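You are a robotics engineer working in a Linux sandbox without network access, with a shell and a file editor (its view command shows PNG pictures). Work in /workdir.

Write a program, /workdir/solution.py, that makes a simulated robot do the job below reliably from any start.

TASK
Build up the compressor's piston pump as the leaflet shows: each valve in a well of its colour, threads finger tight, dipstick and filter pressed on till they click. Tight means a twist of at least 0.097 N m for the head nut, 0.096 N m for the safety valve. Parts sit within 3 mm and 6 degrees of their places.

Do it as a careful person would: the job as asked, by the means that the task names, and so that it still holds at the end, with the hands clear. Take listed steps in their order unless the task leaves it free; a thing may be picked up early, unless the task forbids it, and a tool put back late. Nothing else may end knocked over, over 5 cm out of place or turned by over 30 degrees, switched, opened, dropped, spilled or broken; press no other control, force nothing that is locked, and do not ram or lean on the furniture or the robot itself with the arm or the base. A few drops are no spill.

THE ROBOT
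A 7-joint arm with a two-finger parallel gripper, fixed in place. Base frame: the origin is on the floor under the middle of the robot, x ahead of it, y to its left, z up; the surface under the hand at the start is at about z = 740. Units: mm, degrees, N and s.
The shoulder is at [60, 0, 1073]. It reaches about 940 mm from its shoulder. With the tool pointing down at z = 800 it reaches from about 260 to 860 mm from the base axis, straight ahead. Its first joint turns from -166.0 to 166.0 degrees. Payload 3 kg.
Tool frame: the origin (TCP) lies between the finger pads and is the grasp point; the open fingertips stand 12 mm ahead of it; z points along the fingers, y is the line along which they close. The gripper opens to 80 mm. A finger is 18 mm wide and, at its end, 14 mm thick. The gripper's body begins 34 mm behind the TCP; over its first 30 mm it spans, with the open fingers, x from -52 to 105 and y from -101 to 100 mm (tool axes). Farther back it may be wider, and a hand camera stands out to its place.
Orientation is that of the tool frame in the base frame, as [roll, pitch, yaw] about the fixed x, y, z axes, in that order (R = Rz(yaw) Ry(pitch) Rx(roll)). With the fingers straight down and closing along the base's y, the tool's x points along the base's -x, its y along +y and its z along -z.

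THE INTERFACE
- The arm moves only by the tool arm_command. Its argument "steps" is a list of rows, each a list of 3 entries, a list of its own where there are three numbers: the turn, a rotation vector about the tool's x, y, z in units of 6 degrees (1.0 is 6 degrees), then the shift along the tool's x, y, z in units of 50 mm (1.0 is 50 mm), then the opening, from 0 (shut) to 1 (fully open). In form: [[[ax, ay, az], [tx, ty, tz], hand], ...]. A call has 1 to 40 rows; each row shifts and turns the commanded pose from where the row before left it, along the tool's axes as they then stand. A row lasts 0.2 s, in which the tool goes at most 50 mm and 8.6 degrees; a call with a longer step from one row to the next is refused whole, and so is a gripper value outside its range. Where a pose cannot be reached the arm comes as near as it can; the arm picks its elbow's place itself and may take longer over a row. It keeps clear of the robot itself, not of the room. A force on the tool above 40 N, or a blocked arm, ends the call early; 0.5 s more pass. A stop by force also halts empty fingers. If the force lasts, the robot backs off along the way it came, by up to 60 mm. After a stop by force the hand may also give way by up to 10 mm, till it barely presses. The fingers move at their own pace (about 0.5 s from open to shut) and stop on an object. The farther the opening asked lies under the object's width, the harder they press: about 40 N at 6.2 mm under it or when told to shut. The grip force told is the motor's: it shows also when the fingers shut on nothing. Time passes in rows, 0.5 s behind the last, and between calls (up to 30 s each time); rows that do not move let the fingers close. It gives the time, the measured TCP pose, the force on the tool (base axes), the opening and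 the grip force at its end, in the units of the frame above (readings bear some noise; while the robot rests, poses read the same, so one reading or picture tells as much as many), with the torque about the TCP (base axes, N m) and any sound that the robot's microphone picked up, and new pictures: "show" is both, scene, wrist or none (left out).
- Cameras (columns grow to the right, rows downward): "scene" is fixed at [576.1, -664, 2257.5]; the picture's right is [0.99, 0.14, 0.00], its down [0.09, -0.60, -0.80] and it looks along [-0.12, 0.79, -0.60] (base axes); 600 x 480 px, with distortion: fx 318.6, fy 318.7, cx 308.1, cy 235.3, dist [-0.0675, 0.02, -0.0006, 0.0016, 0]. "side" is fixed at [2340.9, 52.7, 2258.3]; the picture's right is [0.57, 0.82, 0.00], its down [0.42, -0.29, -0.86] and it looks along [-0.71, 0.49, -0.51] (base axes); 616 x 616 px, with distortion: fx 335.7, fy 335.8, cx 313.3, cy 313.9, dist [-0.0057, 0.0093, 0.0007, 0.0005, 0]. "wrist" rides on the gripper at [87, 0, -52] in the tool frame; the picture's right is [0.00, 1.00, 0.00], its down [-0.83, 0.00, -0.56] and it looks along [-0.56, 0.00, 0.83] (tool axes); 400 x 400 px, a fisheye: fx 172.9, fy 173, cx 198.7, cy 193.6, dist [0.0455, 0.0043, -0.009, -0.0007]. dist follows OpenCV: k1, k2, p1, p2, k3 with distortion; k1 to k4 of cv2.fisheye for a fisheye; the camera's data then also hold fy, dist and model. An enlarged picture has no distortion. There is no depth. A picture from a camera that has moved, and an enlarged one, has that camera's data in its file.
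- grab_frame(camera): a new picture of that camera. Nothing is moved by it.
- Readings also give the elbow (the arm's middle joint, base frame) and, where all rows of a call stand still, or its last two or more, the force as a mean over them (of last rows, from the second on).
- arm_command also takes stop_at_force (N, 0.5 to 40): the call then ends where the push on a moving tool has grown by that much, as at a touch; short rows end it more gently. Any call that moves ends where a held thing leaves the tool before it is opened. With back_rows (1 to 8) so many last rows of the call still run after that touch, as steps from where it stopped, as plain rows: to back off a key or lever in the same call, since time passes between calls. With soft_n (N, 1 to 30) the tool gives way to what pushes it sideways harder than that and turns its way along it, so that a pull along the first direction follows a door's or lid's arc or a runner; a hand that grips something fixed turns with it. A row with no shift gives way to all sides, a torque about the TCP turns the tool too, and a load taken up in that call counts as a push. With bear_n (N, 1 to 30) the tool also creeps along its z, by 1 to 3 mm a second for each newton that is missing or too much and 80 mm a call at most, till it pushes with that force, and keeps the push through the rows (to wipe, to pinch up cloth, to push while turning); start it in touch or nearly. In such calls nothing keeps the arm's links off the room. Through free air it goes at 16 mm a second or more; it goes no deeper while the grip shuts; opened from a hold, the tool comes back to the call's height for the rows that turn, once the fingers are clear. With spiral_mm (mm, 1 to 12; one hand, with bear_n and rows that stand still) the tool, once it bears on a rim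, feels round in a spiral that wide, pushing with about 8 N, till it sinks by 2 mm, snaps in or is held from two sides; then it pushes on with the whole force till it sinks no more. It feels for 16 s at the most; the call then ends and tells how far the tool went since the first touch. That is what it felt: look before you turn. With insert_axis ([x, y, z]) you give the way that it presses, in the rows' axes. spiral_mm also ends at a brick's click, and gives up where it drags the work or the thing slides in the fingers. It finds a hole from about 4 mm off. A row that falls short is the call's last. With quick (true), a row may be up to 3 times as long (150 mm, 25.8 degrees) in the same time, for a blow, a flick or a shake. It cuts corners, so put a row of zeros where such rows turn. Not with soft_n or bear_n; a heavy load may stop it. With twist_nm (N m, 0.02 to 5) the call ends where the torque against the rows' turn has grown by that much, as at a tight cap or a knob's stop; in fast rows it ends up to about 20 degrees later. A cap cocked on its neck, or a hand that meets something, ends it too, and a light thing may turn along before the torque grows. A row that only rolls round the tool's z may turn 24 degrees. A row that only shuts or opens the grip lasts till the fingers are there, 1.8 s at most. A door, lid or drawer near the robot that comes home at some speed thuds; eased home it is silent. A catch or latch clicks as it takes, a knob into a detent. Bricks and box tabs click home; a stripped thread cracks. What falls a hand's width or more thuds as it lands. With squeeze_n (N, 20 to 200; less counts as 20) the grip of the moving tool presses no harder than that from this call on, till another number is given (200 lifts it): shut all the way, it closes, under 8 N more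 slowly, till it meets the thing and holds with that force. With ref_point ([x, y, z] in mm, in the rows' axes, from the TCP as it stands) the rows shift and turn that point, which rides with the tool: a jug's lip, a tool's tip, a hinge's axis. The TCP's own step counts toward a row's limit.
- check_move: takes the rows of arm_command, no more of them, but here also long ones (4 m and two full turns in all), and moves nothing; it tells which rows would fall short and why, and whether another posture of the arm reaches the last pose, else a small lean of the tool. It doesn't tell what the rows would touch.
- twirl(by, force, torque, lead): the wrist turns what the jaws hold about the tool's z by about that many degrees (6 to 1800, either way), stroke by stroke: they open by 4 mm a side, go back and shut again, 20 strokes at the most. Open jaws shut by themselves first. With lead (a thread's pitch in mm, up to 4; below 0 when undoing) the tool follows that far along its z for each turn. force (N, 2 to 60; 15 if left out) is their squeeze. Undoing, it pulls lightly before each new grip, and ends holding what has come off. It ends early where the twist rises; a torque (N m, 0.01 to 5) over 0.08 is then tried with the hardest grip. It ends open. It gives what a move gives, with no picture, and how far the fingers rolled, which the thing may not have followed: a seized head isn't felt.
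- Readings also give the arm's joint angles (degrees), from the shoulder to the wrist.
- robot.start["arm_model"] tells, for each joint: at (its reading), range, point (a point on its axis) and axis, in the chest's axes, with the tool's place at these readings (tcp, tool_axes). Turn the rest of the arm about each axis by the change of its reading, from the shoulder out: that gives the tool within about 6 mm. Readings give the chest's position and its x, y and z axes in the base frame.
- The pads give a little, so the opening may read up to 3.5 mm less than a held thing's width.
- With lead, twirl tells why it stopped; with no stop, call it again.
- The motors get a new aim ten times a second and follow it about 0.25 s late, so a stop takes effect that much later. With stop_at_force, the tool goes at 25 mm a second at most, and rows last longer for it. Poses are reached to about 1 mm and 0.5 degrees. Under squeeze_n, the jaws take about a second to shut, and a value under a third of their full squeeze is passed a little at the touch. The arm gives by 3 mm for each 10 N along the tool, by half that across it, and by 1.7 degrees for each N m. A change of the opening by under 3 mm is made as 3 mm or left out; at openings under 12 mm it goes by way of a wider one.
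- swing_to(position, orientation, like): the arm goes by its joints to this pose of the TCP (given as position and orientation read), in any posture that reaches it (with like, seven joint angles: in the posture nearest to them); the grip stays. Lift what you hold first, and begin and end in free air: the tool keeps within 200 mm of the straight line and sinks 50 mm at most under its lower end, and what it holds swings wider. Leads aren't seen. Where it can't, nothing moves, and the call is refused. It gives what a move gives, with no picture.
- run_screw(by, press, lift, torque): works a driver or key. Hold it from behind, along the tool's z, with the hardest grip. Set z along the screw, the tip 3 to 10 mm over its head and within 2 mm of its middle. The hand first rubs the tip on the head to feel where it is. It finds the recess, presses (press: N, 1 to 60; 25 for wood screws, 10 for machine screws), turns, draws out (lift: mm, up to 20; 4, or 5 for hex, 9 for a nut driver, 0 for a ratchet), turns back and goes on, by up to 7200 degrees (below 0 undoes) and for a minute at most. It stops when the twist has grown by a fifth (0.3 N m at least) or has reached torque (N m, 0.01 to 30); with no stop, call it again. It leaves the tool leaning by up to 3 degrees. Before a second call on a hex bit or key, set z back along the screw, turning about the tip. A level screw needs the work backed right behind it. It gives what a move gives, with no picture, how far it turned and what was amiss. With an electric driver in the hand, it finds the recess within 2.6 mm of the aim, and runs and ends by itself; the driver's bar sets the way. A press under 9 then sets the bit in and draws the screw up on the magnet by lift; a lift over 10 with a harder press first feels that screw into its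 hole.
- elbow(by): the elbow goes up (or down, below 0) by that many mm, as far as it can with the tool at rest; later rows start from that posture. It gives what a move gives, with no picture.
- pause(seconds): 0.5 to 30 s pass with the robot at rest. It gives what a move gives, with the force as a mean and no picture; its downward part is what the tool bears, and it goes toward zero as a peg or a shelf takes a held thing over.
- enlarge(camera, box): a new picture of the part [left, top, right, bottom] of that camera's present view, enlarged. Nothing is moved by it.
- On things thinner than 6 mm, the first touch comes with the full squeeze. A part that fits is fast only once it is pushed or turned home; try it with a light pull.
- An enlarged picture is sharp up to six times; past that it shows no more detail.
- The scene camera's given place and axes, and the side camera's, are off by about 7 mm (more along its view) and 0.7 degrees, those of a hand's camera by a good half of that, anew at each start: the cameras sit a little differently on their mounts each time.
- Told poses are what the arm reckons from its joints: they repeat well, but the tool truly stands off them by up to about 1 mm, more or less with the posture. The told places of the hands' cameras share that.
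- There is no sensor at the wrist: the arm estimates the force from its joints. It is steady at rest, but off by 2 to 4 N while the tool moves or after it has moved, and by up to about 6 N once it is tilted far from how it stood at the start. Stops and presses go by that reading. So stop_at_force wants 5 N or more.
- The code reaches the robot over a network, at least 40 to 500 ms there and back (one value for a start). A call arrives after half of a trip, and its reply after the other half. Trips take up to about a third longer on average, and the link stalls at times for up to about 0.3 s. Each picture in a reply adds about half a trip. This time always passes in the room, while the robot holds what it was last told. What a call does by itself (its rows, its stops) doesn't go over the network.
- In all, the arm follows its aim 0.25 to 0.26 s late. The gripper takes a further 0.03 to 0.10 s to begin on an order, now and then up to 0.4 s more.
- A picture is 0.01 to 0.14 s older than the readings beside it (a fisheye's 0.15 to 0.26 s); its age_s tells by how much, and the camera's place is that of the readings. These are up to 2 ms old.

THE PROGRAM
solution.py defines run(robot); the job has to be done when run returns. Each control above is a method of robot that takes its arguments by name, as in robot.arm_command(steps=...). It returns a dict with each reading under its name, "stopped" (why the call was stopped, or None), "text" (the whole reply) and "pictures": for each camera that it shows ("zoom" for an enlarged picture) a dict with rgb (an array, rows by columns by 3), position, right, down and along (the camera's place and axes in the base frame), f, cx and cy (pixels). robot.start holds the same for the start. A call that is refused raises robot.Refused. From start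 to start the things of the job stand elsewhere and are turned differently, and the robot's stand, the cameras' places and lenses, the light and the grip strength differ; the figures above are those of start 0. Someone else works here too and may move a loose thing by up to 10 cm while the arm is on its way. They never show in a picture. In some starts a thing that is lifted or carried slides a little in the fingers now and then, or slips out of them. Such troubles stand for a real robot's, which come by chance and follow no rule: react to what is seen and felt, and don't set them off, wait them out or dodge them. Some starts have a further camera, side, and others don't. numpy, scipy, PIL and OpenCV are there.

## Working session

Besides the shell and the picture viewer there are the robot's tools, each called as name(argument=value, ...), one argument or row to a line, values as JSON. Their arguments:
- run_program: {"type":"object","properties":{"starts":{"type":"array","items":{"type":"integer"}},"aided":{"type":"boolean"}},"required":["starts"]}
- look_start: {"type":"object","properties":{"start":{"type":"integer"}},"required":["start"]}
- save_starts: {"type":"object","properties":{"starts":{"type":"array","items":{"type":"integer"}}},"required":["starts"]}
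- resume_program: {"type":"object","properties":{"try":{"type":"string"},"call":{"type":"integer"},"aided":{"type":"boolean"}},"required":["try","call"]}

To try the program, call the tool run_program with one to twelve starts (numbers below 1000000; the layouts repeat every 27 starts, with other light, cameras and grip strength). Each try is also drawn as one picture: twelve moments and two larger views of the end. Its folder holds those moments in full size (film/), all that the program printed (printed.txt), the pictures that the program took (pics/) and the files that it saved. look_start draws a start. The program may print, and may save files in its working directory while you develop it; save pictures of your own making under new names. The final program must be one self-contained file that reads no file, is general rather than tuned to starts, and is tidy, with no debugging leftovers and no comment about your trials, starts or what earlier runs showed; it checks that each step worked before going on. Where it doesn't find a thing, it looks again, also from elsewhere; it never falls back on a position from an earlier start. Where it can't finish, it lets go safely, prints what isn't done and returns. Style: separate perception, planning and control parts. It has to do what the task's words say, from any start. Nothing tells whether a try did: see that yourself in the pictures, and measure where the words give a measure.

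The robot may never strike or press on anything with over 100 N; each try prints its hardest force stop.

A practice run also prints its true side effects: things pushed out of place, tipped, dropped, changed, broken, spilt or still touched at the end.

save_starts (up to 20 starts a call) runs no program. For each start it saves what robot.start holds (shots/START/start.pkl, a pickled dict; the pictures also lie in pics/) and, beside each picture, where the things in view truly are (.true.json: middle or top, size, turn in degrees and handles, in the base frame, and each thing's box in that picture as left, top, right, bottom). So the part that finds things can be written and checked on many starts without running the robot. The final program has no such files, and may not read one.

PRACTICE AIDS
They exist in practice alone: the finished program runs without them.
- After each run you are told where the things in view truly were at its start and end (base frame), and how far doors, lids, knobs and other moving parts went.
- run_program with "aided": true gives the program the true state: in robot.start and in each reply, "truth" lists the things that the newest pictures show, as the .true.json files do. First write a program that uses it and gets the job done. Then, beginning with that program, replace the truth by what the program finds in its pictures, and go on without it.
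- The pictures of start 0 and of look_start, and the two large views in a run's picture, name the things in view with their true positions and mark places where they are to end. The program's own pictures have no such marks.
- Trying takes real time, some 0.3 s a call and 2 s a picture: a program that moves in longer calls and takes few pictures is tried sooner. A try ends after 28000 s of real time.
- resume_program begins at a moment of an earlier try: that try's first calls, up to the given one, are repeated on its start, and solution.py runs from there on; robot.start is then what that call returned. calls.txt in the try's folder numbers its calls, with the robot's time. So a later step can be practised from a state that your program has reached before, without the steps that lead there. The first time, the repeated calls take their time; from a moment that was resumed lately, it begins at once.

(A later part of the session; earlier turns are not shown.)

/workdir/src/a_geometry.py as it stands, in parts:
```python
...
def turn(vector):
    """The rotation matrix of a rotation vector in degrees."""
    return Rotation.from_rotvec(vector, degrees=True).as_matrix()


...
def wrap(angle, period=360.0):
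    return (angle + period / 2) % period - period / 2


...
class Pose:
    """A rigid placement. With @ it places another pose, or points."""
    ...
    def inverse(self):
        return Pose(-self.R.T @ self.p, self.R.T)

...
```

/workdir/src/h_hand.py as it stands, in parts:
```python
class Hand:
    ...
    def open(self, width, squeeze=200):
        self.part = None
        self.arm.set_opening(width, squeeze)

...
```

```bash
cd /workdir && cat src/h_hand.py src/i_job.py
```

```text
class Hand:
    """Takes parts, and lays, presses or screws them into their seats."""

    TRIES = [(0, 0), (0, 0), (0.7, 0), (-0.7, 0), (0, 0.7), (0, -0.7)]
    PITCH = 1.25
    HARDEST_PUSH = 32.0
    FINGER_TIGHT = 45.0  # the squeeze with which threads are turned

    def __init__(self, arm, eye, scene, planner):
        self.arm, self.eye, self.scene, self.planner = arm, eye, scene, planner
        self.part = self.grasp = self.held = None

    def take(self, part, plan, squeeze):
        """Looks at a part from close by, grips it and lifts it."""
        arm, grasp = self.arm, plan.grasp
        part.pose, self.grasp = plan.source, grasp
        arm.rise()
        arm.opening_aim = min(grasp.opening, FULL_OPENING)
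        arm.travel(grasp.at(part).shifted(48 * Z))
        picture = self.eye.look(part.corners(), 12)
        pose, agreement = part.measure([picture], 4, 6, self.scene.bodies(part))
        if agreement < 0.42:
            raise Missing("it is not where it was")
        part.pose = pose
        tool = grasp.at(part)
        if self.planner.rate(tool, grasp.opening, part, least=0.3) is None:
            raise Trouble("it has to be taken another way")
        aim = offset(tool, 0.7 * arm.lag(picture.tool))
        arm.move(aim.shifted(28 * Z))
        is_thin = grasp.floor == 0  # the fingertips then feel their way to what it lies on
        if arm.follow([aim.shifted(3 * is_thin * Z)], step=4, rest=2, stop_at_force=10):
            if arm.pose.p[2] > tool.p[2] + 2.5:
                raise Missing("something is in the way of the fingers")
        elif is_thin:
            arm.follow([aim.shifted(-5 * Z)], step=0.5, rest=1, stop_at_force=6)
            arm.follow([arm.aim.shifted(-1.2 * Z)], rest=1)
        arm.set_opening(0, squeeze)
        self.part, self.held = part, grasp.hold(part)
        if not arm.holds(grasp.width):
            raise Missing("the fingers did not get it")
        arm.move(arm.aim.shifted(12 * Z), step=6)
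        self.look_at_held(1.0)

    def carry(self, target):
        """Takes the held part, at a moderate pace, to somewhere over a pose."""
        goal = target @ self.held.inverse()
        way = self.planner.carrying(self.arm.aim, goal, self.part, self.held, self.grasp.width)
        if way is None:
            self.arm.travel(goal.shifted(45 * Z))
        else:
            self.arm.move(*way[1:], step=20, degrees=8.5)

    def look_at_held(self, reach):
        """Measures how the part sits between the fingers. Returns the tool's pose."""
        part, others = self.part, self.scene.bodies(self.part)
        if not self.arm.holds(self.grasp.width):
            raise Lost("it slipped out of the fingers")
        picture = self.eye.look(Body(part.shape, self.arm.pose @ self.held).corners(), 8)
        turns = (0, 30) if part.kind.period == 60 else (0,)
        for reach, spin in [(reach, 0), *itertools.product((2.5, 5), turns)]:
            guess = Body(part.shape, picture.tool @ self.held @ Pose.level((0, 0, 0), spin))
            spread = np.array([min(3 * reach, 10), 0.5, min(5 * reach, 14), 1, 5 * reach, 1])
            pose, agreement = locate(guess, [picture], spread, others, picture.tool)
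            if agreement > 0.5:
                self.held = picture.tool.inverse() @ pose
                return picture.tool
        raise Trouble("it cannot be made out between the fingers")

    def look_at_host(self):
        """How far the pump's top layer shows to be off its known place, with the arm as it stands."""
        host = [self.scene.pump, *[part for part in self.scene.fitted if part.kind.period == 360]][-1]
        top = self.scene.pump.pose @ dots((-66, 66), (-28, 28), host.pose.p[2] - self.scene.pump.pose.p[2] + 20)
        picture = self.eye.look(top, 4)
        others = [*self.scene.bodies(self.part), Body(self.part.shape, picture.tool @ self.held)]
        others.remove(host)
        pose, agreement = refine(host, [picture], (1, 1, 1, 0, 0, 0.5), others)
        tag('host', off=pose.p - host.pose.p, agreement=agreement)
        return (pose.p - host.pose.p) * (1, 1, 0) * (agreement > 0.6 and apart(pose.p, host.pose.p) < 2.5)

    def line_up(self, target, entry):
        """Brings the held part just over its entry. Returns the aim that takes it to the target."""
        lags = []
        for height, reach in ((10, 1.0), (4, 0.4)):
            aim = offset(target @ self.held.inverse(), np.mean(lags or [np.zeros(6)], axis=0))
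            self.arm.follow([aim.shifted((entry + height) * Z)], step=5, rest=2, stop_at_force=12)
            lags.append(self.arm.lag(self.look_at_held(reach)))
        return offset(target @ self.held.inverse(), np.mean(lags, axis=0))

    def height_over(self, target):
        return (self.arm.pose @ self.held).p[2] - target.p[2]

    def insert(self, step, target):
        """Lowers the held part into its seat, and tries again a little aside where it catches."""
        arm, entry, rest = self.arm, step.entry, step.rest
        self.carry(target.shifted((entry + 10) * Z))
        if entry < 15:
            target = target.shifted(self.look_at_host())
        for x, y in self.TRIES:
            aim = self.line_up(target.shifted((x, y, 0)), entry)
            if not self.planner.rate(target.shifted(rest * Z) @ self.held.inverse(), self.grasp.width, self.part, -1.5):
                raise Trouble("it has slid too far in the fingers")
            arm.sounds = ""
            if not arm.follow([aim.shifted(max(rest, entry - 4) * Z)], step=1, rest=1, stop_at_force=8):
                arm.follow([aim.shifted(rest * Z)], step=2.5 if entry > 20 else 1, rest=2,
                           stop_at_force=14 if step.finish == "press" else 8)
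            self.look_at_held(0.6)
            if self.height_over(target) > max(rest + 2, entry - 3):
                arm.bear(0 * Z, 8, spiral_mm=2)
                self.look_at_held(0.6)
            if self.height_over(target) < rest + 2 and apart((arm.pose @ self.held).p, target.p) < 2.5:
                return
            arm.move(arm.aim.shifted((entry + 30 - self.height_over(target)) * Z), step=8)
        raise Trouble("it does not go into its seat")

    def open(self, width, squeeze=200):
        self.part = None
        self.arm.set_opening(width, squeeze)

    def let_go(self, gap):
        self.open(self.grasp.width + 2 * gap)
        self.arm.move(self.arm.aim.shifted(55 * Z), step=12)

    def set_down(self, target):
        """Brings the held part to a pose on the bench, or just over it, and lets go."""
        tool = target @ self.held.inverse()
        self.carry(target)
        self.arm.follow([tool.shifted(6 * Z)], step=5, rest=1, stop_at_force=10)
        self.arm.follow([tool], step=2, rest=2, stop_at_force=8)
        self.part.pose = target
        self.let_go(5.5)

    def drag(self, tool, shift):
        """Bears on a part with the fingers together, and draws it aside."""
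        arm = self.arm
        arm.rise()
        self.open(2)
        arm.travel(tool.shifted(20 * Z))
        arm.follow([tool.shifted(-8 * Z)], step=2, rest=1, stop_at_force=6)
        arm.bear(shift, 12)
        arm.move(arm.aim.shifted(30 * Z), step=10)

    def press(self, target):
        """Pushes the held part down ever harder till it clicks."""
        arm, start = self.arm, self.arm.aim
        for depth in np.arange(1.5, 26, 1.5):
            if arm.has_heard_a_click or arm.force[2] > self.HARDEST_PUSH:
                break
            if arm.follow([start.shifted(-depth * Z)]):
                break
        arm.follow([Pose(np.r_[start.p[:2], arm.pose.p[2]], start.R)], step=5, rest=2)
        tag('press', clicked=arm.has_heard_a_click, depth=depth)
        if not arm.has_heard_a_click:
            self.look_at_held(1.0)
            if self.height_over(target) > 0.8:
                raise Trouble("it does not click home")

    def screw(self, step, target, height):
        """Turns a part down its thread from this height, stroke by stroke, and then tightens it."""
        arm, wide = self.arm, step.fitting[0].width + 2 * step.gap
        first, span = self.planner.stroke(step, target) or (None, 0)
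        if first is None:
            raise OutOfReach("there is no room to turn it")
        is_poised = self.part is not None and arm.aim.angle_to(first) < 6
        lag = arm.lag(arm.pose) * (1, 1, 0, 1, 1, 0) * is_poised

        def at(angle, turned):
            lift = max(0.0, height - SCREW_LIFT - self.PITCH * turned / 360)
            return offset(first.nudged([0, 0, -lift, 0, 0, angle]), lag)

        if is_poised:
            pivot = Pose(target.p)
            arm.follow([pivot @ Pose.level(-0.4 * k * Z, -20 * k) @ pivot.inverse() @ arm.aim
                        for k in (1, 2, 3)], degrees=ROLL, rest=1)
            self.open(wide, self.FINGER_TIGHT)
            arm.move(at(0, 0), degrees=ROLL)
        else:
            if self.part:
                self.let_go(step.gap)
            arm.rise()
            self.open(wide, self.FINGER_TIGHT)
            arm.travel(at(0, 0).shifted(25 * Z))
            arm.follow([at(0, 0)], step=4, rest=2, stop_at_force=10)
        for turned in range(span, int(360 * step.turns * height / step.rest) + 1, span):
            arm.stroke(at(span, turned), span, wide)
        twists = [0.0]
        while min(twists[-2:]) < step.twist and len(twists) < 20:
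            twists.append(self.tighten([at(angle, np.inf) for angle in range(0, 61, 15)], step))
            tag('tight', twist=twists[-1])
        arm.move(arm.aim.shifted(55 * Z), step=12)
        if min(twists[-2:]) < step.twist:
            raise Lost("it does not get tight")

    def tighten(self, poses, step):
        """Rolls the shut fingers through these poses. Returns the twist that the hexagon bore, in N m.

        A hexagon that stays behind forces the jaws apart, and its corners then have a known lever.
        """
        arm, width, widths, grips = self.arm, step.fitting[0].width, [], []
        arm.opening_aim = 0
        for pose in poses:
            arm.follow([pose], degrees=ROLL, rest=2)
            widths.append(arm.opening)
            grips.append(arm.reply["finger_force"])
        arm.set_opening(width + 2 * step.gap, self.FINGER_TIGHT)
        arm.move(poses[0], degrees=ROLL)
        lever = 0.7 * width / np.sqrt(3)
        return lever * min(grips[1:]) / 1000 if np.ptp(widths[1:]) > 0.06 * width else 0.0


# ======================================================================================
# The job
# ======================================================================================

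class Job:
    """Goes through the leaflet's steps, and checks each before the next."""

    ROUNDS = 24

    def __init__(self, robot):
        self.scene, self.arm = Scene(), Arm(robot)
        self.eye, self.planner = Eye(robot, self.arm), Planner(self.arm.kinematics, self.scene)
        self.scout = Scout(self.arm, self.eye, self.scene, self.planner)
        self.hand = Hand(self.arm, self.eye, self.scene, self.planner)
        self.steps = leaflet_steps()
        self.part = None  # the part that is being worked on
        self.missed = None  # the kinds that have to be searched for, and where to begin

    def run(self):
        self.scout.find_pump()
        self.scout.search(BENCH_KINDS)
        for part, step in self.planner.awkward(self.steps):
            self.persist(step, functools.partial(self.clear_out, part, part.middle))
        while self.steps:
            self.persist(self.steps[0], self.fit)
            self.steps.pop(0)

    def persist(self, step, action):
        """Repeats an action for a step till it says that it is done, and mends what goes wrong."""
        for _ in range(self.ROUNDS):
            try:
                if self.hand.part:
                    self.put_down(step)
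                elif self.missed:
                    self.scout.search(*self.missed, self.levels(step))
                    self.missed = None
                elif action(step):
                    return
            except Trouble as trouble:
                print(f"The {step.kind.name}: {trouble}.")
                if isinstance(trouble, Missing):
                    self.scout.misses.append(self.part)
                if isinstance(trouble, Lost) and self.part in self.scene.loose:
                    self.lose()
        raise Unfinished(f"the {step.kind.name} could not be fitted")

    def lose(self):
        """Gives up the present part's place, and has it searched for where it was last."""
        arm, hand = self.arm, self.hand
        self.missed = (self.scene.forget(self.part), arm.pose.p if hand.part else self.part.middle)
        if arm.opening_aim == 0:
            hand.open(max(hand.grasp.width, arm.opening) + 6)

    def seat_of(self, step):
        return self.scene.pump.pose @ Pose(step.seat)

    def levels(self, step):
        """The heights on the pump at which a step's part may come to lie."""
        tops = [part.pose.p[2] + 2 * part.shape.solids[0].half[2]
                for part in self.scene.fitted if part.kind.period == 360]
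        deck = self.scene.pump.pose.p[2]
        levels = [self.seat_of(step).p[2] + step.kind.shape.low[2] + 3, max([deck, *tops]), deck + STUD_TOP]
        return [level for k, level in enumerate(levels) if all(abs(level - other) > 8 for other in levels[:k])]

    def clear_out(self, part, place, step):
        """Moves a part from its place to a better one while the pump is still low, if that can be done."""
        plan = part in self.scene.loose and apart(part.middle, place) < 10 and self.planner.moving(part, step)
        if plan:
            self.part = part
            self.hand.take(part, plan, step.squeeze)
        return not plan

    def put_down(self, step):
        hand, part = self.hand, self.hand.part
        target = self.planner.placing(part, hand.held, hand.grasp.opening, step, self.seat_of(step))
        if target is None:
            raise Unfinished(f"there is no place to put the {part.kind.name} down")
        hand.set_down(target)
        if rests_so(part.kind, target, self.scene.level):
            part.pose = target.shifted((self.scene.level - part.bottom) * Z)
        else:
            self.lose()

    def fit(self, step):
        """Takes a step's part a stage further. Returns whether it then sits as it should."""
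        hand, seat = self.hand, self.seat_of(step)
        if not self.scene.of_kind(step.kind):
            self.scene.strayed.add(step.kind)
            self.scout.search([step.kind])
        parts = sorted(self.scene.of_kind(step.kind), key=lambda part: abs(radius_of(part.pose.p) - 550))
        if not parts:
            raise Unfinished(f"no {step.kind.name} was found")
        self.part = min(parts, key=lambda part: step.height_in(seat, part.pose))
        height = step.height_in(seat, self.part.pose)
        if step.finish == "screw" and height < step.rest + 2:
            self.screw(step, seat, min(height, step.rest))
        elif step.finish != "lay" or height > SEATED:
            self.part, plan = self.choose(parts, step, seat)
            if plan is None:
                self.draw_clear()
                return False
            hand.take(self.part, plan, step.squeeze)
            if plan.target is None:
                return False
            self.seat(step, plan.target)
        self.scout.inspect(self.part, step, seat)
        if step.height_in(seat, self.part.pose) > SEATED:
            raise Trouble("it does not sit in its place")
        self.scene.loose.remove(self.part)
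        self.scene.fitted.append(self.part)
        return True

    def choose(self, parts, step, seat):
        """One of these parts and a plan for it, if possible one that takes it straight to its seat."""
        for planning in (functools.partial(self.planner.fitting, seat=seat), self.planner.moving):
            for part in parts:
                plan = planning(part, step)
                if plan:
                    return part, plan
        return parts[0], None

    def draw_clear(self):
        way = self.planner.dragging(self.part)
        if way is None:
            raise Missing("the hand cannot get at it")
        self.hand.drag(*way)
        self.part.pose = self.part.pose.shifted(0.7 * way[1])
        self.lose()

    def seat(self, step, target):
        """Brings the held part into its seat, finishes it as its step says, and lets go."""
        self.hand.insert(step, target)
        self.part.pose = target
        if step.finish == "screw":
            self.screw(step, target, step.rest)
            return
        if step.finish == "press":
            self.hand.press(target)
        self.hand.let_go(step.gap)

    def screw(self, step, target, height):
        try:
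            self.hand.screw(step, target, height)
        except Trouble as trouble:
            raise Lost(str(trouble)) from None
        self.part.pose = target

    def stand_down(self):
        """Puts down what the hand may hold, and leaves it high over the bench."""
        for action in (lambda: self.hand.part and self.put_down(self.steps[0]), self.arm.rise):
            try:
                action()
            except (Trouble, Unfinished) as trouble:
                print(f"While standing down: {trouble}.")


def run(robot):
    job = Job(robot)
    try:
        job.run()
    except (Trouble, Unfinished) as trouble:
        print(f"Stopped: {trouble}.")
        print("Not done:", ", ".join(step.kind.name for step in job.steps))
    job.stand_down()
```

```bash
cd /workdir && cat dev/build.sh dev/wrapper.py dev/dg.sh dev/lg.py dev/lib.py dev/va.py dev/plan.py dev/fast.py; ls dev; ls | head -50
```

```text
#!/bin/bash
# build.sh [extra files]: dev build of solution.py
cd /workdir; cat src/*.py "$@" dev/wrapper.py > solution.py; python -c "import ast;ast.parse(open('/workdir/solution.py').read())"


# ---------------- development wrapper (not part of the final program) ----------------
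import pickle as _pickle, time as _time, traceback as _tb
np.set_printoptions(precision=2,suppress=True,linewidth=200)
class _Tap:
    def __init__(s, robot):
        s._r=robot; s.start=robot.start; s.Refused=robot.Refused; s.log=[]; s.n=0; s.truth={}; s.pics=[]; s.notes=[]
        s.log.append(dict(name='start',args={},reply=s._strip(robot.start)))
    def _strip(s,r):
        if r.get('truth') is not None: s.last_truth=r['truth']
        r=dict(r); r['pictures']={c:{k:v for k,v in p.items() if k!='rgb'} for c,p in r.get('pictures',{}).items()}; return r
    def __getattr__(s,name):
        f=getattr(s._r,name)
        def call(**kw):
            s.n+=1
            try: r=f(**kw)
            except s.Refused as e:
                s.log.append(dict(name=name,args=kw,refused=str(e))); raise
            s.log.append(dict(name=name,args=kw,reply=s._strip(r),real=_time.time())); return r
        return call
_zoom=Eye.zoom
def _tapped_zoom(self,box):
    p=_zoom(self,box); p.n=TAP.n
    TAP.log[-1]['pic']=dict(tool=(p.tool.p,p.tool.R),mount=(self.mount.p,self.mount.R),opening=self.arm.opening); return p
Eye.zoom=_tapped_zoom
def tag(_t,**kw): TAP.log[-1].setdefault("tags",[]).append((_t,kw))
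_run=run
TAP=None
def run(robot):
    global TAP
    TAP=_Tap(robot); t=_time.process_time()
    try: _run(TAP)
    finally:
        _pickle.dump(TAP.log,open('log.pkl','wb')); print('cpu %.0f s, %d calls'%(_time.process_time()-t,TAP.n))
_DIAG=open('diag.txt','w') if __name__!='offline' else None
def diag(*a):
    c=[e for e in TAP.log if 'clock' in e.get('reply',{})][-1]['reply']['clock']
    print(f'[{TAP.n} {c:.0f}s]',*a,file=_DIAG,flush=True)
_tag0=tag
def tag(_t,**kw):
    _tag0(_t,**kw)
    if _t in('press','inspect','tight','pumpag','host'): diag('   ',_t,*[f'{k}={np.round(np.float64(v),2)}' for k,v in kw.items()])
def _wrap(cls,name,after):
    f=getattr(cls,name)
    def g(self,*a,**k):
        t=_time.process_time()
        try: r=f(self,*a,**k)
        except Exception as e:
            if not getattr(e,'told',0): diag('   !!',name,repr(e)); e.told=1
            raise
        after(self,r,_time.process_time()-t,*a,**k); return r
    setattr(cls,name,g)
def _p6(p): return np.round(np.r_[p.p,turn_vector(p.R)],1)
_locate=locate
def locate(body,pictures,*a,**k):
    r=_locate(body,pictures,*a,**k); global _LAST; _LAST=r
    TAP.log[pictures[-1].n].setdefault('fits',[]).append(([n for n,v in globals().items() if v is body.shape][:1],(body.pose.p,body.pose.R),(r[0].p,r[0].R),r[1])); return r
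_wrap(Scout,'measure_pump',lambda s,r,t,*a:diag('pump',r,s.scene.pump and (s.scene.pump.pose.p,round(s.scene.pump.pose.yaw,1)),'mount',s.eye.mount.p))
_tag1=tag
def tag(_t,**kw):
    _tag1(_t,**kw)
    if _t=='confirm': diag('  seen' if kw['fit']>Scout.SURE else '  doubt',kw['kind'],'%.2f %.2f'%(kw['wide'],kw['fit']),kw['at'].round())
_wrap(Scout,'take_in',lambda s,r,t,fit,thing,level:thing and thing.kind in s.scene.strayed and diag('  stray',thing.kind.name,'%.2f'%fit,thing.middle.round(1),'tilt %.0f'%thing.pose.tilt,_truth(thing)))
def _truth(thing):
    T=[t for t in getattr(TAP,'last_truth',None) or [] if t['name'].split()[-1]==thing.kind.name.split()[-1]]
    t=min(T,key=lambda t:np.linalg.norm(t['centre']-thing.middle),default=None); return t and ('true',t['centre'],t['tilt'])
_wrap(Scout,'search',lambda s,r,t,*a,**k:(diag('searched; lacks',[k.name for k in BENCH_KINDS if s.scene.lacks(k)],'cpu %.0f'%t),_tag0('scene',things=[(o.kind.name,o.pose.p,o.pose.R) for o in s.scene.loose],pump=(s.scene.pump.pose.p,s.scene.pump.pose.R),bench=np.packbits(s.scene.bench))))
def _lean(g): return round(float(Pose(axes=g.pose.R@fingers_down(0).T).tilt))
def _g(g): return 'lean %d'%_lean(g),g.pose.p,'roll %d skew %d rake %d floor %.1f'%(g.roll,g.skew,g.rake,g.floor)
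_wrap(Planner,'dragging',lambda s,r,t,part:diag('DRAG',r and (r[0].p-part.middle,180-r[0].tilt,r[1]),'cpu %.0f'%t))
_wrap(Arm,'bear',lambda s,r,t,*a,**k:diag('    bear',a[1:],k,s.force,s.reply['stopped'],[l for l in s.reply['text'].split('\n') if 'spiral' in l or 'touch' in l or 'sank' in l]))
_wrap(Job,'choose',lambda s,r,t,parts,step,seat:r[1] and diag(step.kind.name.upper(),'direct' if r[1].target else 'MOVE','r %.0f'%radius_of(r[0].pose.p),*_g(r[1].grasp),'cpu %.0f'%t))
_wrap(Hand,'take',lambda s,r,t,part,plan,sq:diag('    took ag %.2f'%_LAST[1],'off',(plan.source.inverse()@part.pose).p.round(1),'op',s.arm.opening))
_wrap(Hand,'look_at_held',lambda s,r,t,reach:(diag('      held',_p6(s.grasp.pose@s.held),'%.2f'%_LAST[1],'lag',s.arm.lag(r)[:3].round(1),'F',s.arm.force.round(),(s.arm.reply['stopped'] or '')[:12])))
_wrap(Hand,'insert',lambda s,r,t,step,target,*a:diag('    in at',_p6(target.inverse()@s.arm.pose@s.held)))
_wrap(Hand,'screw',lambda s,r,t,*a:diag('    screwed'))
_wrap(Hand,'set_down',lambda s,r,t,target:diag('    set down',target.p.round(),'tilt %.0f'%target.tilt))
_wrap(Job,'run',lambda s,r,t,*a:diag('DONE'))
_wrap(Job,'fit',lambda *a:None)
_wrap(Job,'lose',lambda s,r,t:diag('   lost at',s.missed[1].round(),'pump frame',(s.scene.pump.pose.inverse()@s.missed[1]).round()))
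_wrap(Planner,'moving',lambda s,r,t,part,*a:diag('moving',part.kind.name,'r %.0f'%radius_of(part.pose.p),*(_g(r.grasp) if r else [None]),'cpu %.0f'%t))
_wrap(Planner,'carrying',lambda s,r,t,start,goal,*a:diag('    way',r and (len(r),[int(p.p[2]-740) for p in r[::3]]),'cpu %.1f'%t))
_wrap(Hand,'carry',lambda s,r,t,*a:diag('    carried; q',s.arm.reply['joint angles']))
#!/bin/bash
# dg.sh RUN.START from to : diag lines between call numbers
r=${1%.*}; s=${1#*.}; awk -v a=${2:-0} -v b=${3:-99999} '{n=substr($1,2)+0} n>=a&&n<=b' /workdir/runs/${r}_start$s/diag.txt | cut -c1-${W:-170}
"lg.py run a b : calls"
from lib import *
def lg(r,a,b):
    log=loadrun(rundir(r))
    for n in range(a,min(b+1,len(log))):
        e=log[n]; R=e.get('reply')
        if R is None: print(n,e['name'],'REFUSED',e['refused'][:100]); continue
        if 'position' not in R: print(n,e['name']); continue
        print(n,e['name'][:5],len(e['args'].get('steps',[])),f"{R['clock']:.1f}",R['position'],np.round(R['orientation']).astype(int),np.round(R['ft_force']).astype(int),R['ft_torque'][2],'op',R['opening'],R['finger_force'],R.get('heard') or '',(R['stopped'] or '')[:50])
    return log
if __name__=='__main__': lg(sys.argv[1],int(sys.argv[2]),int(sys.argv[3]))
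"offline helpers: the program's code plus old logs as Pictures"
import sys,glob,pickle
sys.path.insert(0,'/workdir/dev')
import tools
from tools import loadrun,mont,R_of
import numpy as np
np.set_printoptions(precision=2,suppress=True,linewidth=200)
tag=lambda *a,**k:None
for f in sorted(glob.glob('/workdir/src/*.py')): exec(compile(open(f).read(),f,'exec'))
_th=np.arctan2(.5626,.8267)
NOM=Pose([86.45,0,-52.7],np.array([[0,1,0],[-np.cos(_th),0,-np.sin(_th)],[-np.sin(_th),0,np.cos(_th)]]).T)
def told(p):
    R=np.array([p['right'],p['down'],p['along']]).T; u,_,v=np.linalg.svd(R); return Pose(p['position'],u@v)
def old(p,mount=NOM,opening=None,nom=NOM):
    q=Picture(p,told(p)@nom.inverse(),mount,p.get('opening',80) if opening is None else opening); q.tag=p.get('tag'); return q
def show(pic,bodies=(),k=2,others=(),col=(255,0,255)):
    im=cv2.resize(pic.rgb,None,fx=k,fy=k,interpolation=cv2.INTER_CUBIC)
    for b in bodies:
        s=Sight(pic,b,[o for o in list(bodies)+list(others) if o is not b])
        for u,v in pic.project(b.pose@s.edges[:,:3]):
            cv2.circle(im,(int(round((u+.5)*k-.5)),int(round((v+.5)*k-.5))),1,col,-1)
    return im
def rect(pic,pose,w,h,res):
    xs=(np.arange(int(w/res))+.5)*res-w/2; ys=h/2-(np.arange(int(h/res))+.5)*res
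    a,b=np.meshgrid(xs,ys); uv=pic.project(pose@np.stack([a,b,0*a],-1)).astype(np.float32)
    return cv2.remap(pic.rgb,uv[...,0],uv[...,1],cv2.INTER_CUBIC)
def fitshape(build,x0,pose,pics,spread=(9,9,0,0,0,0),others=(),fixed=(),reaches=(1.5,1,.7,.5,.5,.4),sag=.4):
    "build(**params)->Shape; fits params, pose and a small shift of each picture"
    names=[k for k in x0 if k not in fixed]; x={k:v+(0 if k in fixed else .00137*(i+1)**1.3) for i,(k,v) in enumerate(x0.items())}; free=np.flatnonzero(spread)
    sags=np.zeros((len(pics),3)); nf=len(free); nn=len(names)
    for reach in reaches:
        sh=build(**x); J=[];E=[]
        for n,p in enumerate(pics):
            ps=pose.shifted(sags[n])
            eye=ps.inverse()@p.camera.p; all_=sh.edges_from(eye); mask=p.shows(ps@all_[:,:3],[Body(sh,ps),*others])
            S=Sight(p,Body(sh,ps),others); pl=p.camera.inverse()@ps
            if len(S.edges)<5: continue
            S.search(pl,reach); e=S.errors(pl); cols=np.zeros((len(e),nf+nn+sags.size))
            for c,i in enumerate(free): cols[:,c]=(S.errors(pl.nudged(np.eye(6)[i]*1e-3))-e)/1e-3
            for i in range(3): cols[:,nf+nn+3*n+i]=(S.errors(p.camera.inverse()@ps.shifted(np.eye(3)[i]*1e-3))-e)/1e-3
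            for c,k in enumerate(names):
                for h in(1e-5,-1e-5):
                    ed=build(**{**x,k:x[k]+h}).edges_from(eye)
                    if len(ed)==len(mask): break
                S.edges=ed[mask]; cols[:,nf+c]=(S.errors(pl)-e)/h
            J.append(cols); E.append(e)
        J=np.vstack(J);E=np.concatenate(E); d=np.zeros(J.shape[1])
        pr=np.r_[np.full(nf+nn,.5),np.full(sags.size,9/sag**2)]; cur=np.r_[np.zeros(nf+nn),sags.ravel()]
        for _ in range(8):
            w=1/(1+((E+J@d)/max(.6,reach))**2); H=(J.T*w)@J+np.diag(pr); d=-np.linalg.solve(H,(J.T*w)@E+pr*cur)
        st=np.zeros(6); st[free]=d[:nf]; pose=pose.nudged(st); sags+=d[nf+nn:].reshape(-1,3)
        for k,v in zip(names,d[nf:]): x[k]+=v
    sd=np.sqrt(np.diag(np.linalg.inv(H)))[nf:]
    print('pose',pose.p,round(pose.yaw,2),'med',round(float(np.median(abs(E))),2),'sag',abs(sags).max(0),'\n   ',' '.join(f'{k}={x[k]:.2f}({s:.2f})' for k,s in zip(names,sd)))
    return build(**x),[pose.shifted(s) for s in sags]
def runpics(d,mount=None):
    "the run's enlarged pictures as Pictures, with tags"
    log=loadrun(rundir(d)); out=[]
    for n,e in enumerate(log):
        if 'pic' in e:
            q=Picture(e['reply']['pictures']['zoom'],Pose(*e['pic']['tool']),mount or Pose(*e['pic']['mount']),min(e['pic']['opening'],79.9))
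            q.tags=dict(e.get('tags',[])); q.n=n; q.truth=e['reply'].get('truth'); q.file=e['reply']['pictures']['zoom']['file']; out.append(q)
    return out,log
def rundir(d):
    import os
    if d.startswith('/'): return d
    if '.' in d: d=d.replace('.','_start')
    return f'/workdir/runs/{d}' if os.path.isdir(f'/workdir/runs/{d}') else glob.glob(f'/workdir/runs/{d}*')[0]
"va.py run:n run:n ... : the pictures at or after these calls"
from lib import *
ims=[];L=[];C={}
for a in sys.argv[1:]:
    r,n=a.split(':')
    if r not in C: C[r]=runpics(r)[0]
    p=next(p for p in C[r] if p.n>=int(n)); ims.append(p.rgb); L.append(f'{r} {p.n}')
cols=min(len(ims),3 if len(ims)<=6 else 4)
mont(ims,cols,'/workdir/view/a.png',L,size=min(600,1600//cols))
from det import *
SC=pickle.load(open('/workdir/dev/scenes.pkl','rb'))
def scene_of(s):
    d=SC[s]; sc=Scene(); sc.pump=Body(PUMP,Pose(*d['pump'])); sc.fixtures.append(sc.pump)
    for n,p,R in d['things']:
        if n=='leaflet' and s==3: continue
        sc.add(Thing(KN[n].shape,Pose(p,R),KN[n]))
    cv2.fillConvexPoly(sc.bench,cv2.convexHull(np.int32(sc.cells(sc.pump.pose@dots((-600,600),(-270,400),0)))),1)
    return sc,Planner(Kinematics(d['start']),sc)
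def lean_(g): return round(float(Pose(axes=g.pose.R@fingers_down(0).T).tilt))
def move(pl,part,plan,step,seat):
    part.pose=plan.source; hold=plan.grasp.hold(part); t=pl.placing(part,hold,plan.grasp.opening,step,seat)
    if t is None: return 'NOPLACE'
    w=pl.carrying(plan.grasp.at(part).shifted(12*Z),t@hold.inverse(),part,hold,plan.grasp.width)
    part.pose=t; part.pose=t.shifted((740-part.bottom)*Z); return f't{t.tilt:.0f}'+('' if w else 'NOWAY')
def dry(s):
    sc,pl=scene_of(s); J=Job.__new__(Job); J.scene=sc; J.planner=pl; out=[]; t0=time.time(); tc=0
    for part,step in pl.awkward(leaflet_steps()):
        plan=pl.moving(part,step); out.append(f"[{step.kind.name.split()[-1]} r{radius_of(part.pose.p):.0f} "+(f"{lean_(plan.grasp)} c{plan.grasp.cost:.0f} {move(pl,part,plan,step,J.seat_of(step))}]" if plan else "no]"))
    for step in leaflet_steps():
        seat=J.seat_of(step); txt=''; part=None
        for _ in range(3):
            if not sc.of_kind(step.kind): txt+='missing'; break
            try: part,plan=J.choose(sc.of_kind(step.kind),step,seat)
            except Trouble as e:
                part=sc.of_kind(step.kind)[0]; txt+=f'FAIL(r{radius_of(part.pose.p):.0f} {(sc.pump.pose.inverse()@part.pose.p)[:2].round()})'; break
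            if plan.target:
                txt+=str(lean_(plan.grasp) or ''); part.pose=plan.source; hold=plan.grasp.hold(part); t1=time.time()
                if not pl.carrying(plan.grasp.at(part).shifted(12*Z),plan.target.shifted((step.entry+10)*Z)@hold.inverse(),part,hold,plan.grasp.width): txt+='NOWAY'
                tc+=time.time()-t1; break
            txt+=f'mv{lean_(plan.grasp)}(r{radius_of(part.pose.p):.0f})'+move(pl,part,plan,step,seat)
        if part: part.pose=seat; sc.loose.remove(part); sc.fitted.append(part)
        if txt: out.append(step.kind.name.split()[-1]+':'+txt)
    return f"{s} {time.time()-t0:.0f}s ({tc:.0f}) "+' '.join(out)
if __name__=='__main__':
    from multiprocessing import Pool
    for r in Pool(2).imap(dry,[int(a) for a in sys.argv[1:]] or range(21)): print(r,flush=True)


# dev: skip the long screwing strokes
_stroke=Arm.stroke
def _few(self,end,opening):
    self._n=getattr(self,'_n',0)+1
    if self._n<=1: _stroke(self,end,opening)
Arm.stroke=_few
_screw=Hand.screw
def _scr(self,*a):
    self.arm._n=0; return _screw(self,*a)
Hand.screw=_scr
Hand.tighten=lambda s,p,step:1.0
_insp=Scout.inspect
def _i(self,part,step,seat):
    if step.finish!='screw': _insp(self,part,step,seat)
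Scout.inspect=_i
base0.py
build.sh
cal2.pkl
col.py
d2.py
d3.py
d4.py
det.pkl
det.py
det2.pkl
det2.py
dg.sh
drops.py
e1.py
e2.py
e3.py
e4.py
e5.py
fast.py
fit0.py
ins.py
lay.pkl
lf.py
lg.py
lib.py
m1.npy
m1.py
m2.py
m3.py
m4.py
mkdet.py
mklay.py
mkscenes.py
mkstate.py
mont.py
mos.py
mv.py
plan.py
plan2.py
prof.py
rich.py
s1.py
s2.py
s3.py
sc.py
scenes.pkl
sheet.py
slips.py
state.py
sub.py
t1.py
t2.py
t3.py
t4.py
t5.py
t6.py
t7.py
table.py
tools.py
tr.py
upto.py
v.py
va.py
vf.py
w.py
w2.py
w3.py
w4.py
w5.py
why.py
wrapper.py
x0.py
x1.py
x10.py
x11.py
x12.py
x13.py
x14.py
x2.py
x3.py
x4.py
x5.py
x6.py
x7.py
x8.py
x9.py
xbase.py
xr.py
dev
pics
runs
shots
solution.py
src
src_old1
src_old2
src_old3
start0
view
```

```bash
cd /workdir && for s in 6 14; do echo == $s; cat runs/040_start$s/printed.txt | uniq -c | head -30; W=150 dev/dg.sh 040.$s 0 130 | grep -v "held\|way\|carried" | head -70; done
```

```text
== 6
      1 Stopped: no copper gasket was found.
      1 Not done: copper gasket, dipstick, valve plate, blue valve, blue valve, red valve, red valve, head gasket, cylinder head, head nut, head nut, head nut, head nut, safety valve, filter base, filter element, filter cover
      1 cpu 69 s, 259 calls
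[34 40s]     pumpag ag=0.93 rev=0.71
[34 40s] pump True (array([423.37, 565.82, 851.98]), np.float64(-45.1)) mount [ 82.94  -1.67 -52.59]
[37 45s]   seen valve plate 0.95 0.79 [ 22. 730. 745.]
[38 45s]   seen copper gasket 0.94 0.95 [162. 625. 755.]
[39 45s]   seen safety valve 0.93 0.82 [263. 792. 793.]
[40 45s]   seen head nut 0.92 0.71 [267. 592. 745.]
[41 45s]   seen head gasket 0.88 0.88 [213. 707. 755.]
[42 45s]   seen dipstick 0.86 0.91 [312. 753. 750.]
[43 45s]   doubt drilled block 0.83 0.42 [157. 623. 760.]
[44 45s]   doubt filter cover 0.76 0.04 [-83. 968. 754.]
[45 45s]   doubt filter cover 0.75 0.15 [ 43. 699. 754.]
[46 45s]   doubt filter base 0.75 0.06 [  40. 1112.  749.]
[47 45s]   doubt filter cover 0.75 0.12 [ 13. 759. 754.]
[48 45s]   doubt filter base 0.73 0.06 [  39. 1125.  749.]
[49 45s]   doubt drilled block 0.73 0.26 [-97. 699. 760.]
[52 53s]   doubt drilled block 0.78 0.02 [ 472. 1122.  760.]
[53 53s]   doubt filter cover 0.76 0.20 [563. 941. 754.]
[54 53s]   doubt filter cover 0.76 0.03 [-60. 980. 754.]
[55 53s]   doubt filter cover 0.76 0.02 [-41. 999. 754.]
[56 53s]   doubt cylinder head 0.75 0.16 [433. 825. 767.]
[57 53s]   doubt cylinder head 0.73 0.09 [ 126. 1204.  767.]
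[58 53s]   doubt filter base 0.73 0.06 [  85. 1153.  749.]
[59 53s]   doubt cylinder head 0.73 0.15 [490. 834. 767.]
[62 59s]   seen filter element 0.92 0.87 [578. 587. 751.]
[63 59s]   doubt drilled block 0.85 0.41 [272. 817. 760.]
[64 59s]   seen head nut 0.80 0.75 [486. 633. 745.]
[67 63s]   seen red valve 0.97 0.86 [428. 379. 747.]
[68 63s]   seen head nut 0.89 0.75 [257. 461. 745.]
[69 63s]   doubt filter base 0.80 0.06 [144. 350. 749.]
[70 63s]   doubt drilled block 0.78 0.36 [165. 619. 760.]
[71 63s]   doubt filter base 0.75 0.07 [121. 316. 749.]
[72 63s]   doubt filter base 0.74 0.10 [198. 390. 749.]
[73 63s]   doubt drilled block 0.74 0.25 [285. 321. 760.]
[74 63s]   doubt drilled block 0.74 0.26 [ 55. 555. 760.]
[75 63s]   doubt filter cover 0.72 0.02 [ 77. 530. 754.]
[78 69s]   seen blue valve 0.98 0.83 [468. 334. 747.]
[79 69s]   seen blue valve 0.98 0.80 [567. 452. 747.]
[80 69s]   seen filter cover 0.94 0.67 [554. 300. 754.]
[81 69s]   seen head nut 0.88 0.65 [496. 278. 745.]
[82 69s]   doubt filter base 0.79 0.06 [190. 214. 749.]
[83 69s]   doubt filter base 0.78 0.09 [266. 233. 749.]
[84 69s]   doubt filter base 0.75 0.06 [228. 179. 749.]
[85 69s]   doubt drilled block 0.74 0.26 [224. 389. 760.]
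[86 69s]   doubt drilled block 0.73 0.28 [415. 196. 760.]
[87 69s]   doubt drilled block 0.73 0.21 [460. 152. 760.]
[90 74s]   seen cylinder head 0.80 0.86 [751. 386. 767.]
[93 77s]   seen red valve 0.98 0.90 [757. 283. 747.]
[94 77s]   doubt drilled block 0.81 0.21 [1037.  522.  760.]
[95 77s]   doubt drilled block 0.81 0.24 [950. 610. 760.]
[96 77s]   doubt drilled block 0.80 0.21 [1088.  473.  760.]
[97 77s]   doubt filter base 0.72 0.05 [1008.  209.  749.]
[100 81s]   seen filter base 0.96 0.60 [600. 144. 749.]
[101 81s]   doubt drilled block 0.74 0.25 [572.  42. 760.]
[102 81s]   doubt drilled block 0.73 0.25 [542.  72. 760.]
[103 81s]   doubt drilled block 0.73 0.26 [358. 258. 760.]
[106 85s]   doubt drilled block 0.74 0.24 [1164.  432.  760.]
[107 85s]   doubt drilled block 0.73 0.25 [1188.   34.  760.]
[110 89s]   doubt drilled block 0.74 0.19 [541.  91. 760.]
[111 89s]   doubt drilled block 0.73 0.20 [501. 131. 760.]
[116 95s]   doubt drilled block 0.74 0.29 [355. 257. 760.]
[117 95s]   doubt drilled block 0.74 0.27 [397. 214. 760.]
[118 95s]   doubt drilled block 0.73 0.29 [158. 455. 760.]
[121 97s]   doubt drilled block 0.73 0.36 [165. 624. 760.]
[124 99s]   doubt drilled block 0.75 0.22 [248. 823. 760.]
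[125 99s]   doubt drilled block 0.74 0.19 [-139.  913.  760.]
[126 99s]   doubt drilled block 0.73 0.26 [-95. 955. 760.]
[129 102s]   doubt drilled block 0.83 0.42 [157. 622. 760.]
[130 102s]   doubt drilled block 0.73 0.26 [-110.  714.  760.]
== 14
      1 The red valve: it is not where it was.
      1 Stopped: no valve plate was found.
      1 Not done: valve plate, blue valve, blue valve, red valve, red valve, head gasket, cylinder head, head nut, head nut, head nut, head nut, safety valve, filter base, filter element, filter cover
      1 cpu 407 s, 787 calls
[19 23s]     pumpag ag=0.93 rev=0.73
[19 23s] pump True (array([499.78, 199.88, 852.22]), np.float64(-90.0)) mount [ 84.57   1.88 -52.79]
[22 30s]   doubt dipstick 0.98 0.29 [334. 658. 750.]
[23 30s]   seen safety valve 0.94 0.76 [504. 620. 793.]
[24 30s]   doubt dipstick 0.94 0.31 [333. 688. 750.]
[25 30s]   seen copper gasket 0.91 0.89 [310. 493. 755.]
[26 30s]   doubt red valve 0.89 0.28 [529. 702. 747.]
[27 30s]   seen head gasket 0.85 0.85 [405. 481. 755.]
[28 30s]   seen head nut 0.84 0.72 [595. 481. 745.]
[29 30s]   doubt red valve 0.77 0.33 [517. 701. 747.]
[30 30s]   doubt blue valve 0.77 0.29 [566. 736. 747.]
[31 30s]   doubt drilled block 0.77 0.44 [529. 625. 760.]
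[32 30s]   seen valve plate 0.76 0.66 [551. 721. 745.]
[33 30s]   doubt filter base 0.76 0.09 [230. 404. 749.]
[34 30s]   doubt filter cover 0.75 0.03 [415. 853. 754.]
[35 30s]   doubt filter base 0.75 0.05 [344. 868. 749.]
[36 30s]   doubt filter cover 0.74 0.14 [513. 712. 754.]
[37 30s]   doubt filter base 0.74 0.11 [231. 439. 749.]
[38 30s]   doubt drilled block 0.73 0.25 [236. 693. 760.]
[39 30s]   doubt drilled block 0.73 0.25 [236. 750. 760.]
[40 30s]   doubt filter cover 0.73 0.02 [236. 574. 754.]
[41 30s]   doubt red valve 0.72 0.16 [533. 628. 747.]
[44 43s]   doubt drilled block 0.81 0.40 [536. 622. 760.]
[45 43s]   doubt filter base 0.80 0.11 [ 537. 1049.  749.]
[46 43s]   doubt drilled block 0.80 0.12 [913. 666. 760.]
[47 43s]   doubt drilled block 0.79 0.08 [915. 723. 760.]
[48 43s]   doubt filter cover 0.76 0.02 [533. 836. 754.]
[49 43s]   doubt filter cover 0.75 0.07 [641. 833. 754.]
[50 43s]   doubt filter cover 0.75 0.02 [509. 835. 754.]
[51 43s]   doubt cylinder head 0.74 0.09 [810. 843. 767.]
[52 43s]   doubt filter base 0.74 0.06 [721. 859. 749.]
[53 43s]   doubt filter base 0.73 0.06 [753. 912. 749.]
[56 51s]   seen filter base 0.96 0.78 [666. 207. 749.]
[57 51s]   seen head nut 0.88 0.70 [383. 379. 745.]
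[60 56s]   seen blue valve 0.97 0.84 [287.  51. 747.]
[61 56s]   seen cylinder head 0.93 0.92 [344. 210. 767.]
[62 56s]   doubt drilled block 0.73 0.32 [234. 364. 760.]
[65 61s]   seen red valve 0.98 0.86 [296. -23. 747.]
[66 61s]   seen filter cover 0.90 0.67 [ 565. -100.  754.]
[67 61s]   seen filter element 0.89 0.80 [ 380. -177.  751.]
[68 61s]   seen head nut 0.89 0.69 [504. -42. 745.]
[69 61s]   seen head nut 0.86 0.78 [580.  59. 745.]
[70 61s]   seen red valve 0.85 0.65 [ 632. -122.  747.]
[75 70s]   seen blue valve 0.97 0.83 [ 551. -267.  747.]
[78 74s]   doubt drilled block 0.74 0.30 [ 238. -268.  760.]
[79 74s]   doubt drilled block 0.74 0.26 [ 238. -323.  760.]
[80 74s]   doubt drilled block 0.72 0.30 [ 231. -230.  760.]
[83 78s]   doubt drilled block 0.73 0.20 [ 248. -365.  760.]
[84 78s]   doubt drilled block 0.73 0.09 [ 346. -471.  760.]
[87 82s]   doubt drilled block 0.73 0.17 [ 248. -218.  760.]
[88 82s]   doubt drilled block 0.73 0.20 [ 247. -175.  760.]
[93 88s]   doubt drilled block 0.74 0.09 [233. 272. 760.]
[94 88s]   doubt drilled block 0.73 0.25 [238. 332. 760.]
[97 92s]   seen dipstick 0.96 0.84 [335. 658. 750.]
[98 92s]   seen drilled block 0.83 0.76 [531. 624. 760.]
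[98 92s] searched; lacks [] cpu 19
[98 92s] moving valve plate r 872 None cpu 23
[98 92s] moving blue valve r 234 lean 24 [0. 0. 8.] roll 0 skew 0 rake 0 floor 1.5 cpu 4
[106 137s]     took ag 0.88 off [2.4 1.2 0. ] op 18.4
[113 154s]     set down [ 489. -191.  740.] tilt 0
[113 154s] moving red valve r 238 lean 24 [0. 0. 8.] roll 0 skew 0 rake 0 floor 1.5 cpu 4
[117 165s]    !! take Missing('it is not where it was')
[117 165s]    lost at [296. -22. 747.] pump frame [ 222. -203. -105.]
[122 171s]   seen red valve 0.97 0.86 [ 334. -111.  747.]
[123 171s]   seen red valve 0.89 0.89 [ 625. -127.  750.]
[124 171s]   doubt red valve 0.84 0.34 [446.  85. 747.]
[125 171s]   doubt red valve 0.84 0.30 [547.  84. 747.]
[126 171s]   doubt red valve 0.83 0.31 [461. 226. 747.]
[129 179s]   seen red valve 0.98 0.85 [ 337. -111.  747.]
[130 179s]   seen red valve 0.89 0.89 [ 630. -129.  750.]
```

```bash
cd /workdir && cat > dev/blk.py <<'E'
from lib import *
import json
for s in range(27):
    T={}
    for k in range(s,120,27):
        for f in glob.glob(f'/workdir/shots/{k}/pics/*.true.json')[:]:
            if k!=s: continue
            d=json.load(open(f)); d=d if isinstance(d,list) else d.get('things',d)
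            for t in d: T.setdefault(t['name'],t)
    if s==0: print(T.keys(), T.get('drilled block'))
    b,v=T.get('drilled block'),T.get('safety valve'); p=[t for n,t in T.items() if 'pump' in n and 'dip' not in n]
    if b and v:
        o=np.array(v['centre'])-b['centre']; y=b.get('turn',b.get('yaw'))
        print(s,(turn(-y*Z)@o).round(1),round(y),p and p[0].get('turn',p[0].get('yaw')),b['size'])
E
python dev/blk.py
```

```text
dict_keys(['copper gasket', 'valve plate', 'delivery valve', 'intake valve', 'head gasket', 'cylinder head', 'pleated element', 'pump dipstick', 'safety valve', 'filter base', 'filter cover', 'gasket rest', 'drilled block']) {'name': 'drilled block', 'centre': [131.0, 730.0, 760.0], 'size': [48.0, 116.0, 40.0], 'yaw': -28.0, 'tilt': 0, 'foot_top_z': [740.0, 780.0], 'box': [254, 98, 305, 143]}
0 [ -0.2 -29.5  33. ] -28 [] [48.0, 116.0, 40.0]
1 [  0.2 -30.4  33. ] -63 [] [48.0, 116.0, 40.0]
24 [ -0.4 -30.   33. ] -25 [] [48.0, 116.0, 40.0]
```

```bash
cd /workdir && cat > dev/blk.py <<'E'
from lib import *
import json,os
seen={}
for d in sorted(glob.glob('/workdir/runs/03*_start*')+glob.glob('/workdir/runs/04*_start*'))[::-1]:
    s=int(d.split('start')[1])
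    if s%27 in seen or not os.path.exists(d+'/log.pkl'): continue
    try: log=pickle.load(open(d+'/log.pkl','rb'))
    except Exception as e: continue
    T={};pump=None
    for e in log:
        for t in (e.get('reply') or {}).get('truth') or []: T.setdefault(t['name'],t)
        for k,v in e.get('tags',[]):
            if k=='scene' and pump is None: pump=Pose(*v['pump'])
    b,v=T.get('drilled block'),T.get('safety valve')
    if b and v and pump:
        seen[s%27]=1
        o=np.array(v['centre'])-b['centre']; y=b['yaw']
        print(s,(turn(-y*Z)@o).round(1),round(y),round(pump.yaw),'rel',round(wrap(y-pump.yaw)),(pump.inverse()@b['centre']).round(), [ (n[:4],round(wrap(T[n]['yaw']-pump.yaw))) for n in ('leaflet','safety valve') if n in T])
E
python dev/blk.py | sort -n
```

```text
0 [ -0.2 -29.5  33. ] -28 -45 rel 17 [-423.   10.  -92.] [('leaf', -2), ('safe', 17)]
1 [  0.2 -30.4  33. ] -63 -45 rel -18 [-411. -115.  -92.] [('leaf', -1), ('safe', -18)]
2 [  0.2 -30.6  33. ] -52 -45 rel -7 [-423.  -33.  -92.] [('leaf', 7), ('safe', -7)]
4 [  0.4 -29.5  33. ] -29 -45 rel 16 [-387.   52.  -92.] [('leaf', -3), ('safe', 16)]
5 [  0.7 -30.4  33. ] -74 -45 rel -29 [-412. -146.  -92.] [('leaf', 3), ('safe', -29)]
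8 [ -0.5 -29.7  33. ] -44 -45 rel 1 [-360.  -20.  -92.] [('leaf', 3), ('safe', 1)]
9 [  0.2 -30.4  33. ] -44 -45 rel 1 [-313.   77.  -92.] [('leaf', 0), ('safe', 1)]
10 [ -0.5 -30.   33. ] -59 -45 rel -14 [-407.   77.  -92.] [('leaf', -1), ('safe', -14)]
11 [ -0.2 -29.4  33. ] -35 -45 rel 10 [-422.  -73.  -92.] [('leaf', 1), ('safe', 10)]
13 [ -0.4 -30.4  33. ] -43 -45 rel 2 [-404. -160.  -93.] [('leaf', 1), ('safe', 2)]
14 [ -0.6 -29.4  33. ] -79 -90 rel 11 [-426.   35.  -92.] [('leaf', -1), ('safe', 11)]
15 [  0.7 -30.3  33. ] -9 -45 rel 36 [-268.   81.  -92.] [('leaf', -3), ('safe', 36)]
22 [  0.3 -30.3  33. ] -83 -45 rel -38 [-416.  -19.  -92.] [('leaf', -4), ('safe', -38)]
23 [  0.  -29.7  33. ] -45 -45 rel 0 [-262.   63.  -92.] [('leaf', 5), ('safe', 0)]
24 [ -0.4 -30.   33. ] -25 -45 rel 20 [-428.  -64.  -92.] [('leaf', 5), ('safe', 20)]
26 [ -0.5 -30.   33. ] -29 -45 rel 16 [-434.   73.  -93.] [('leaf', 5), ('safe', 16)]
```

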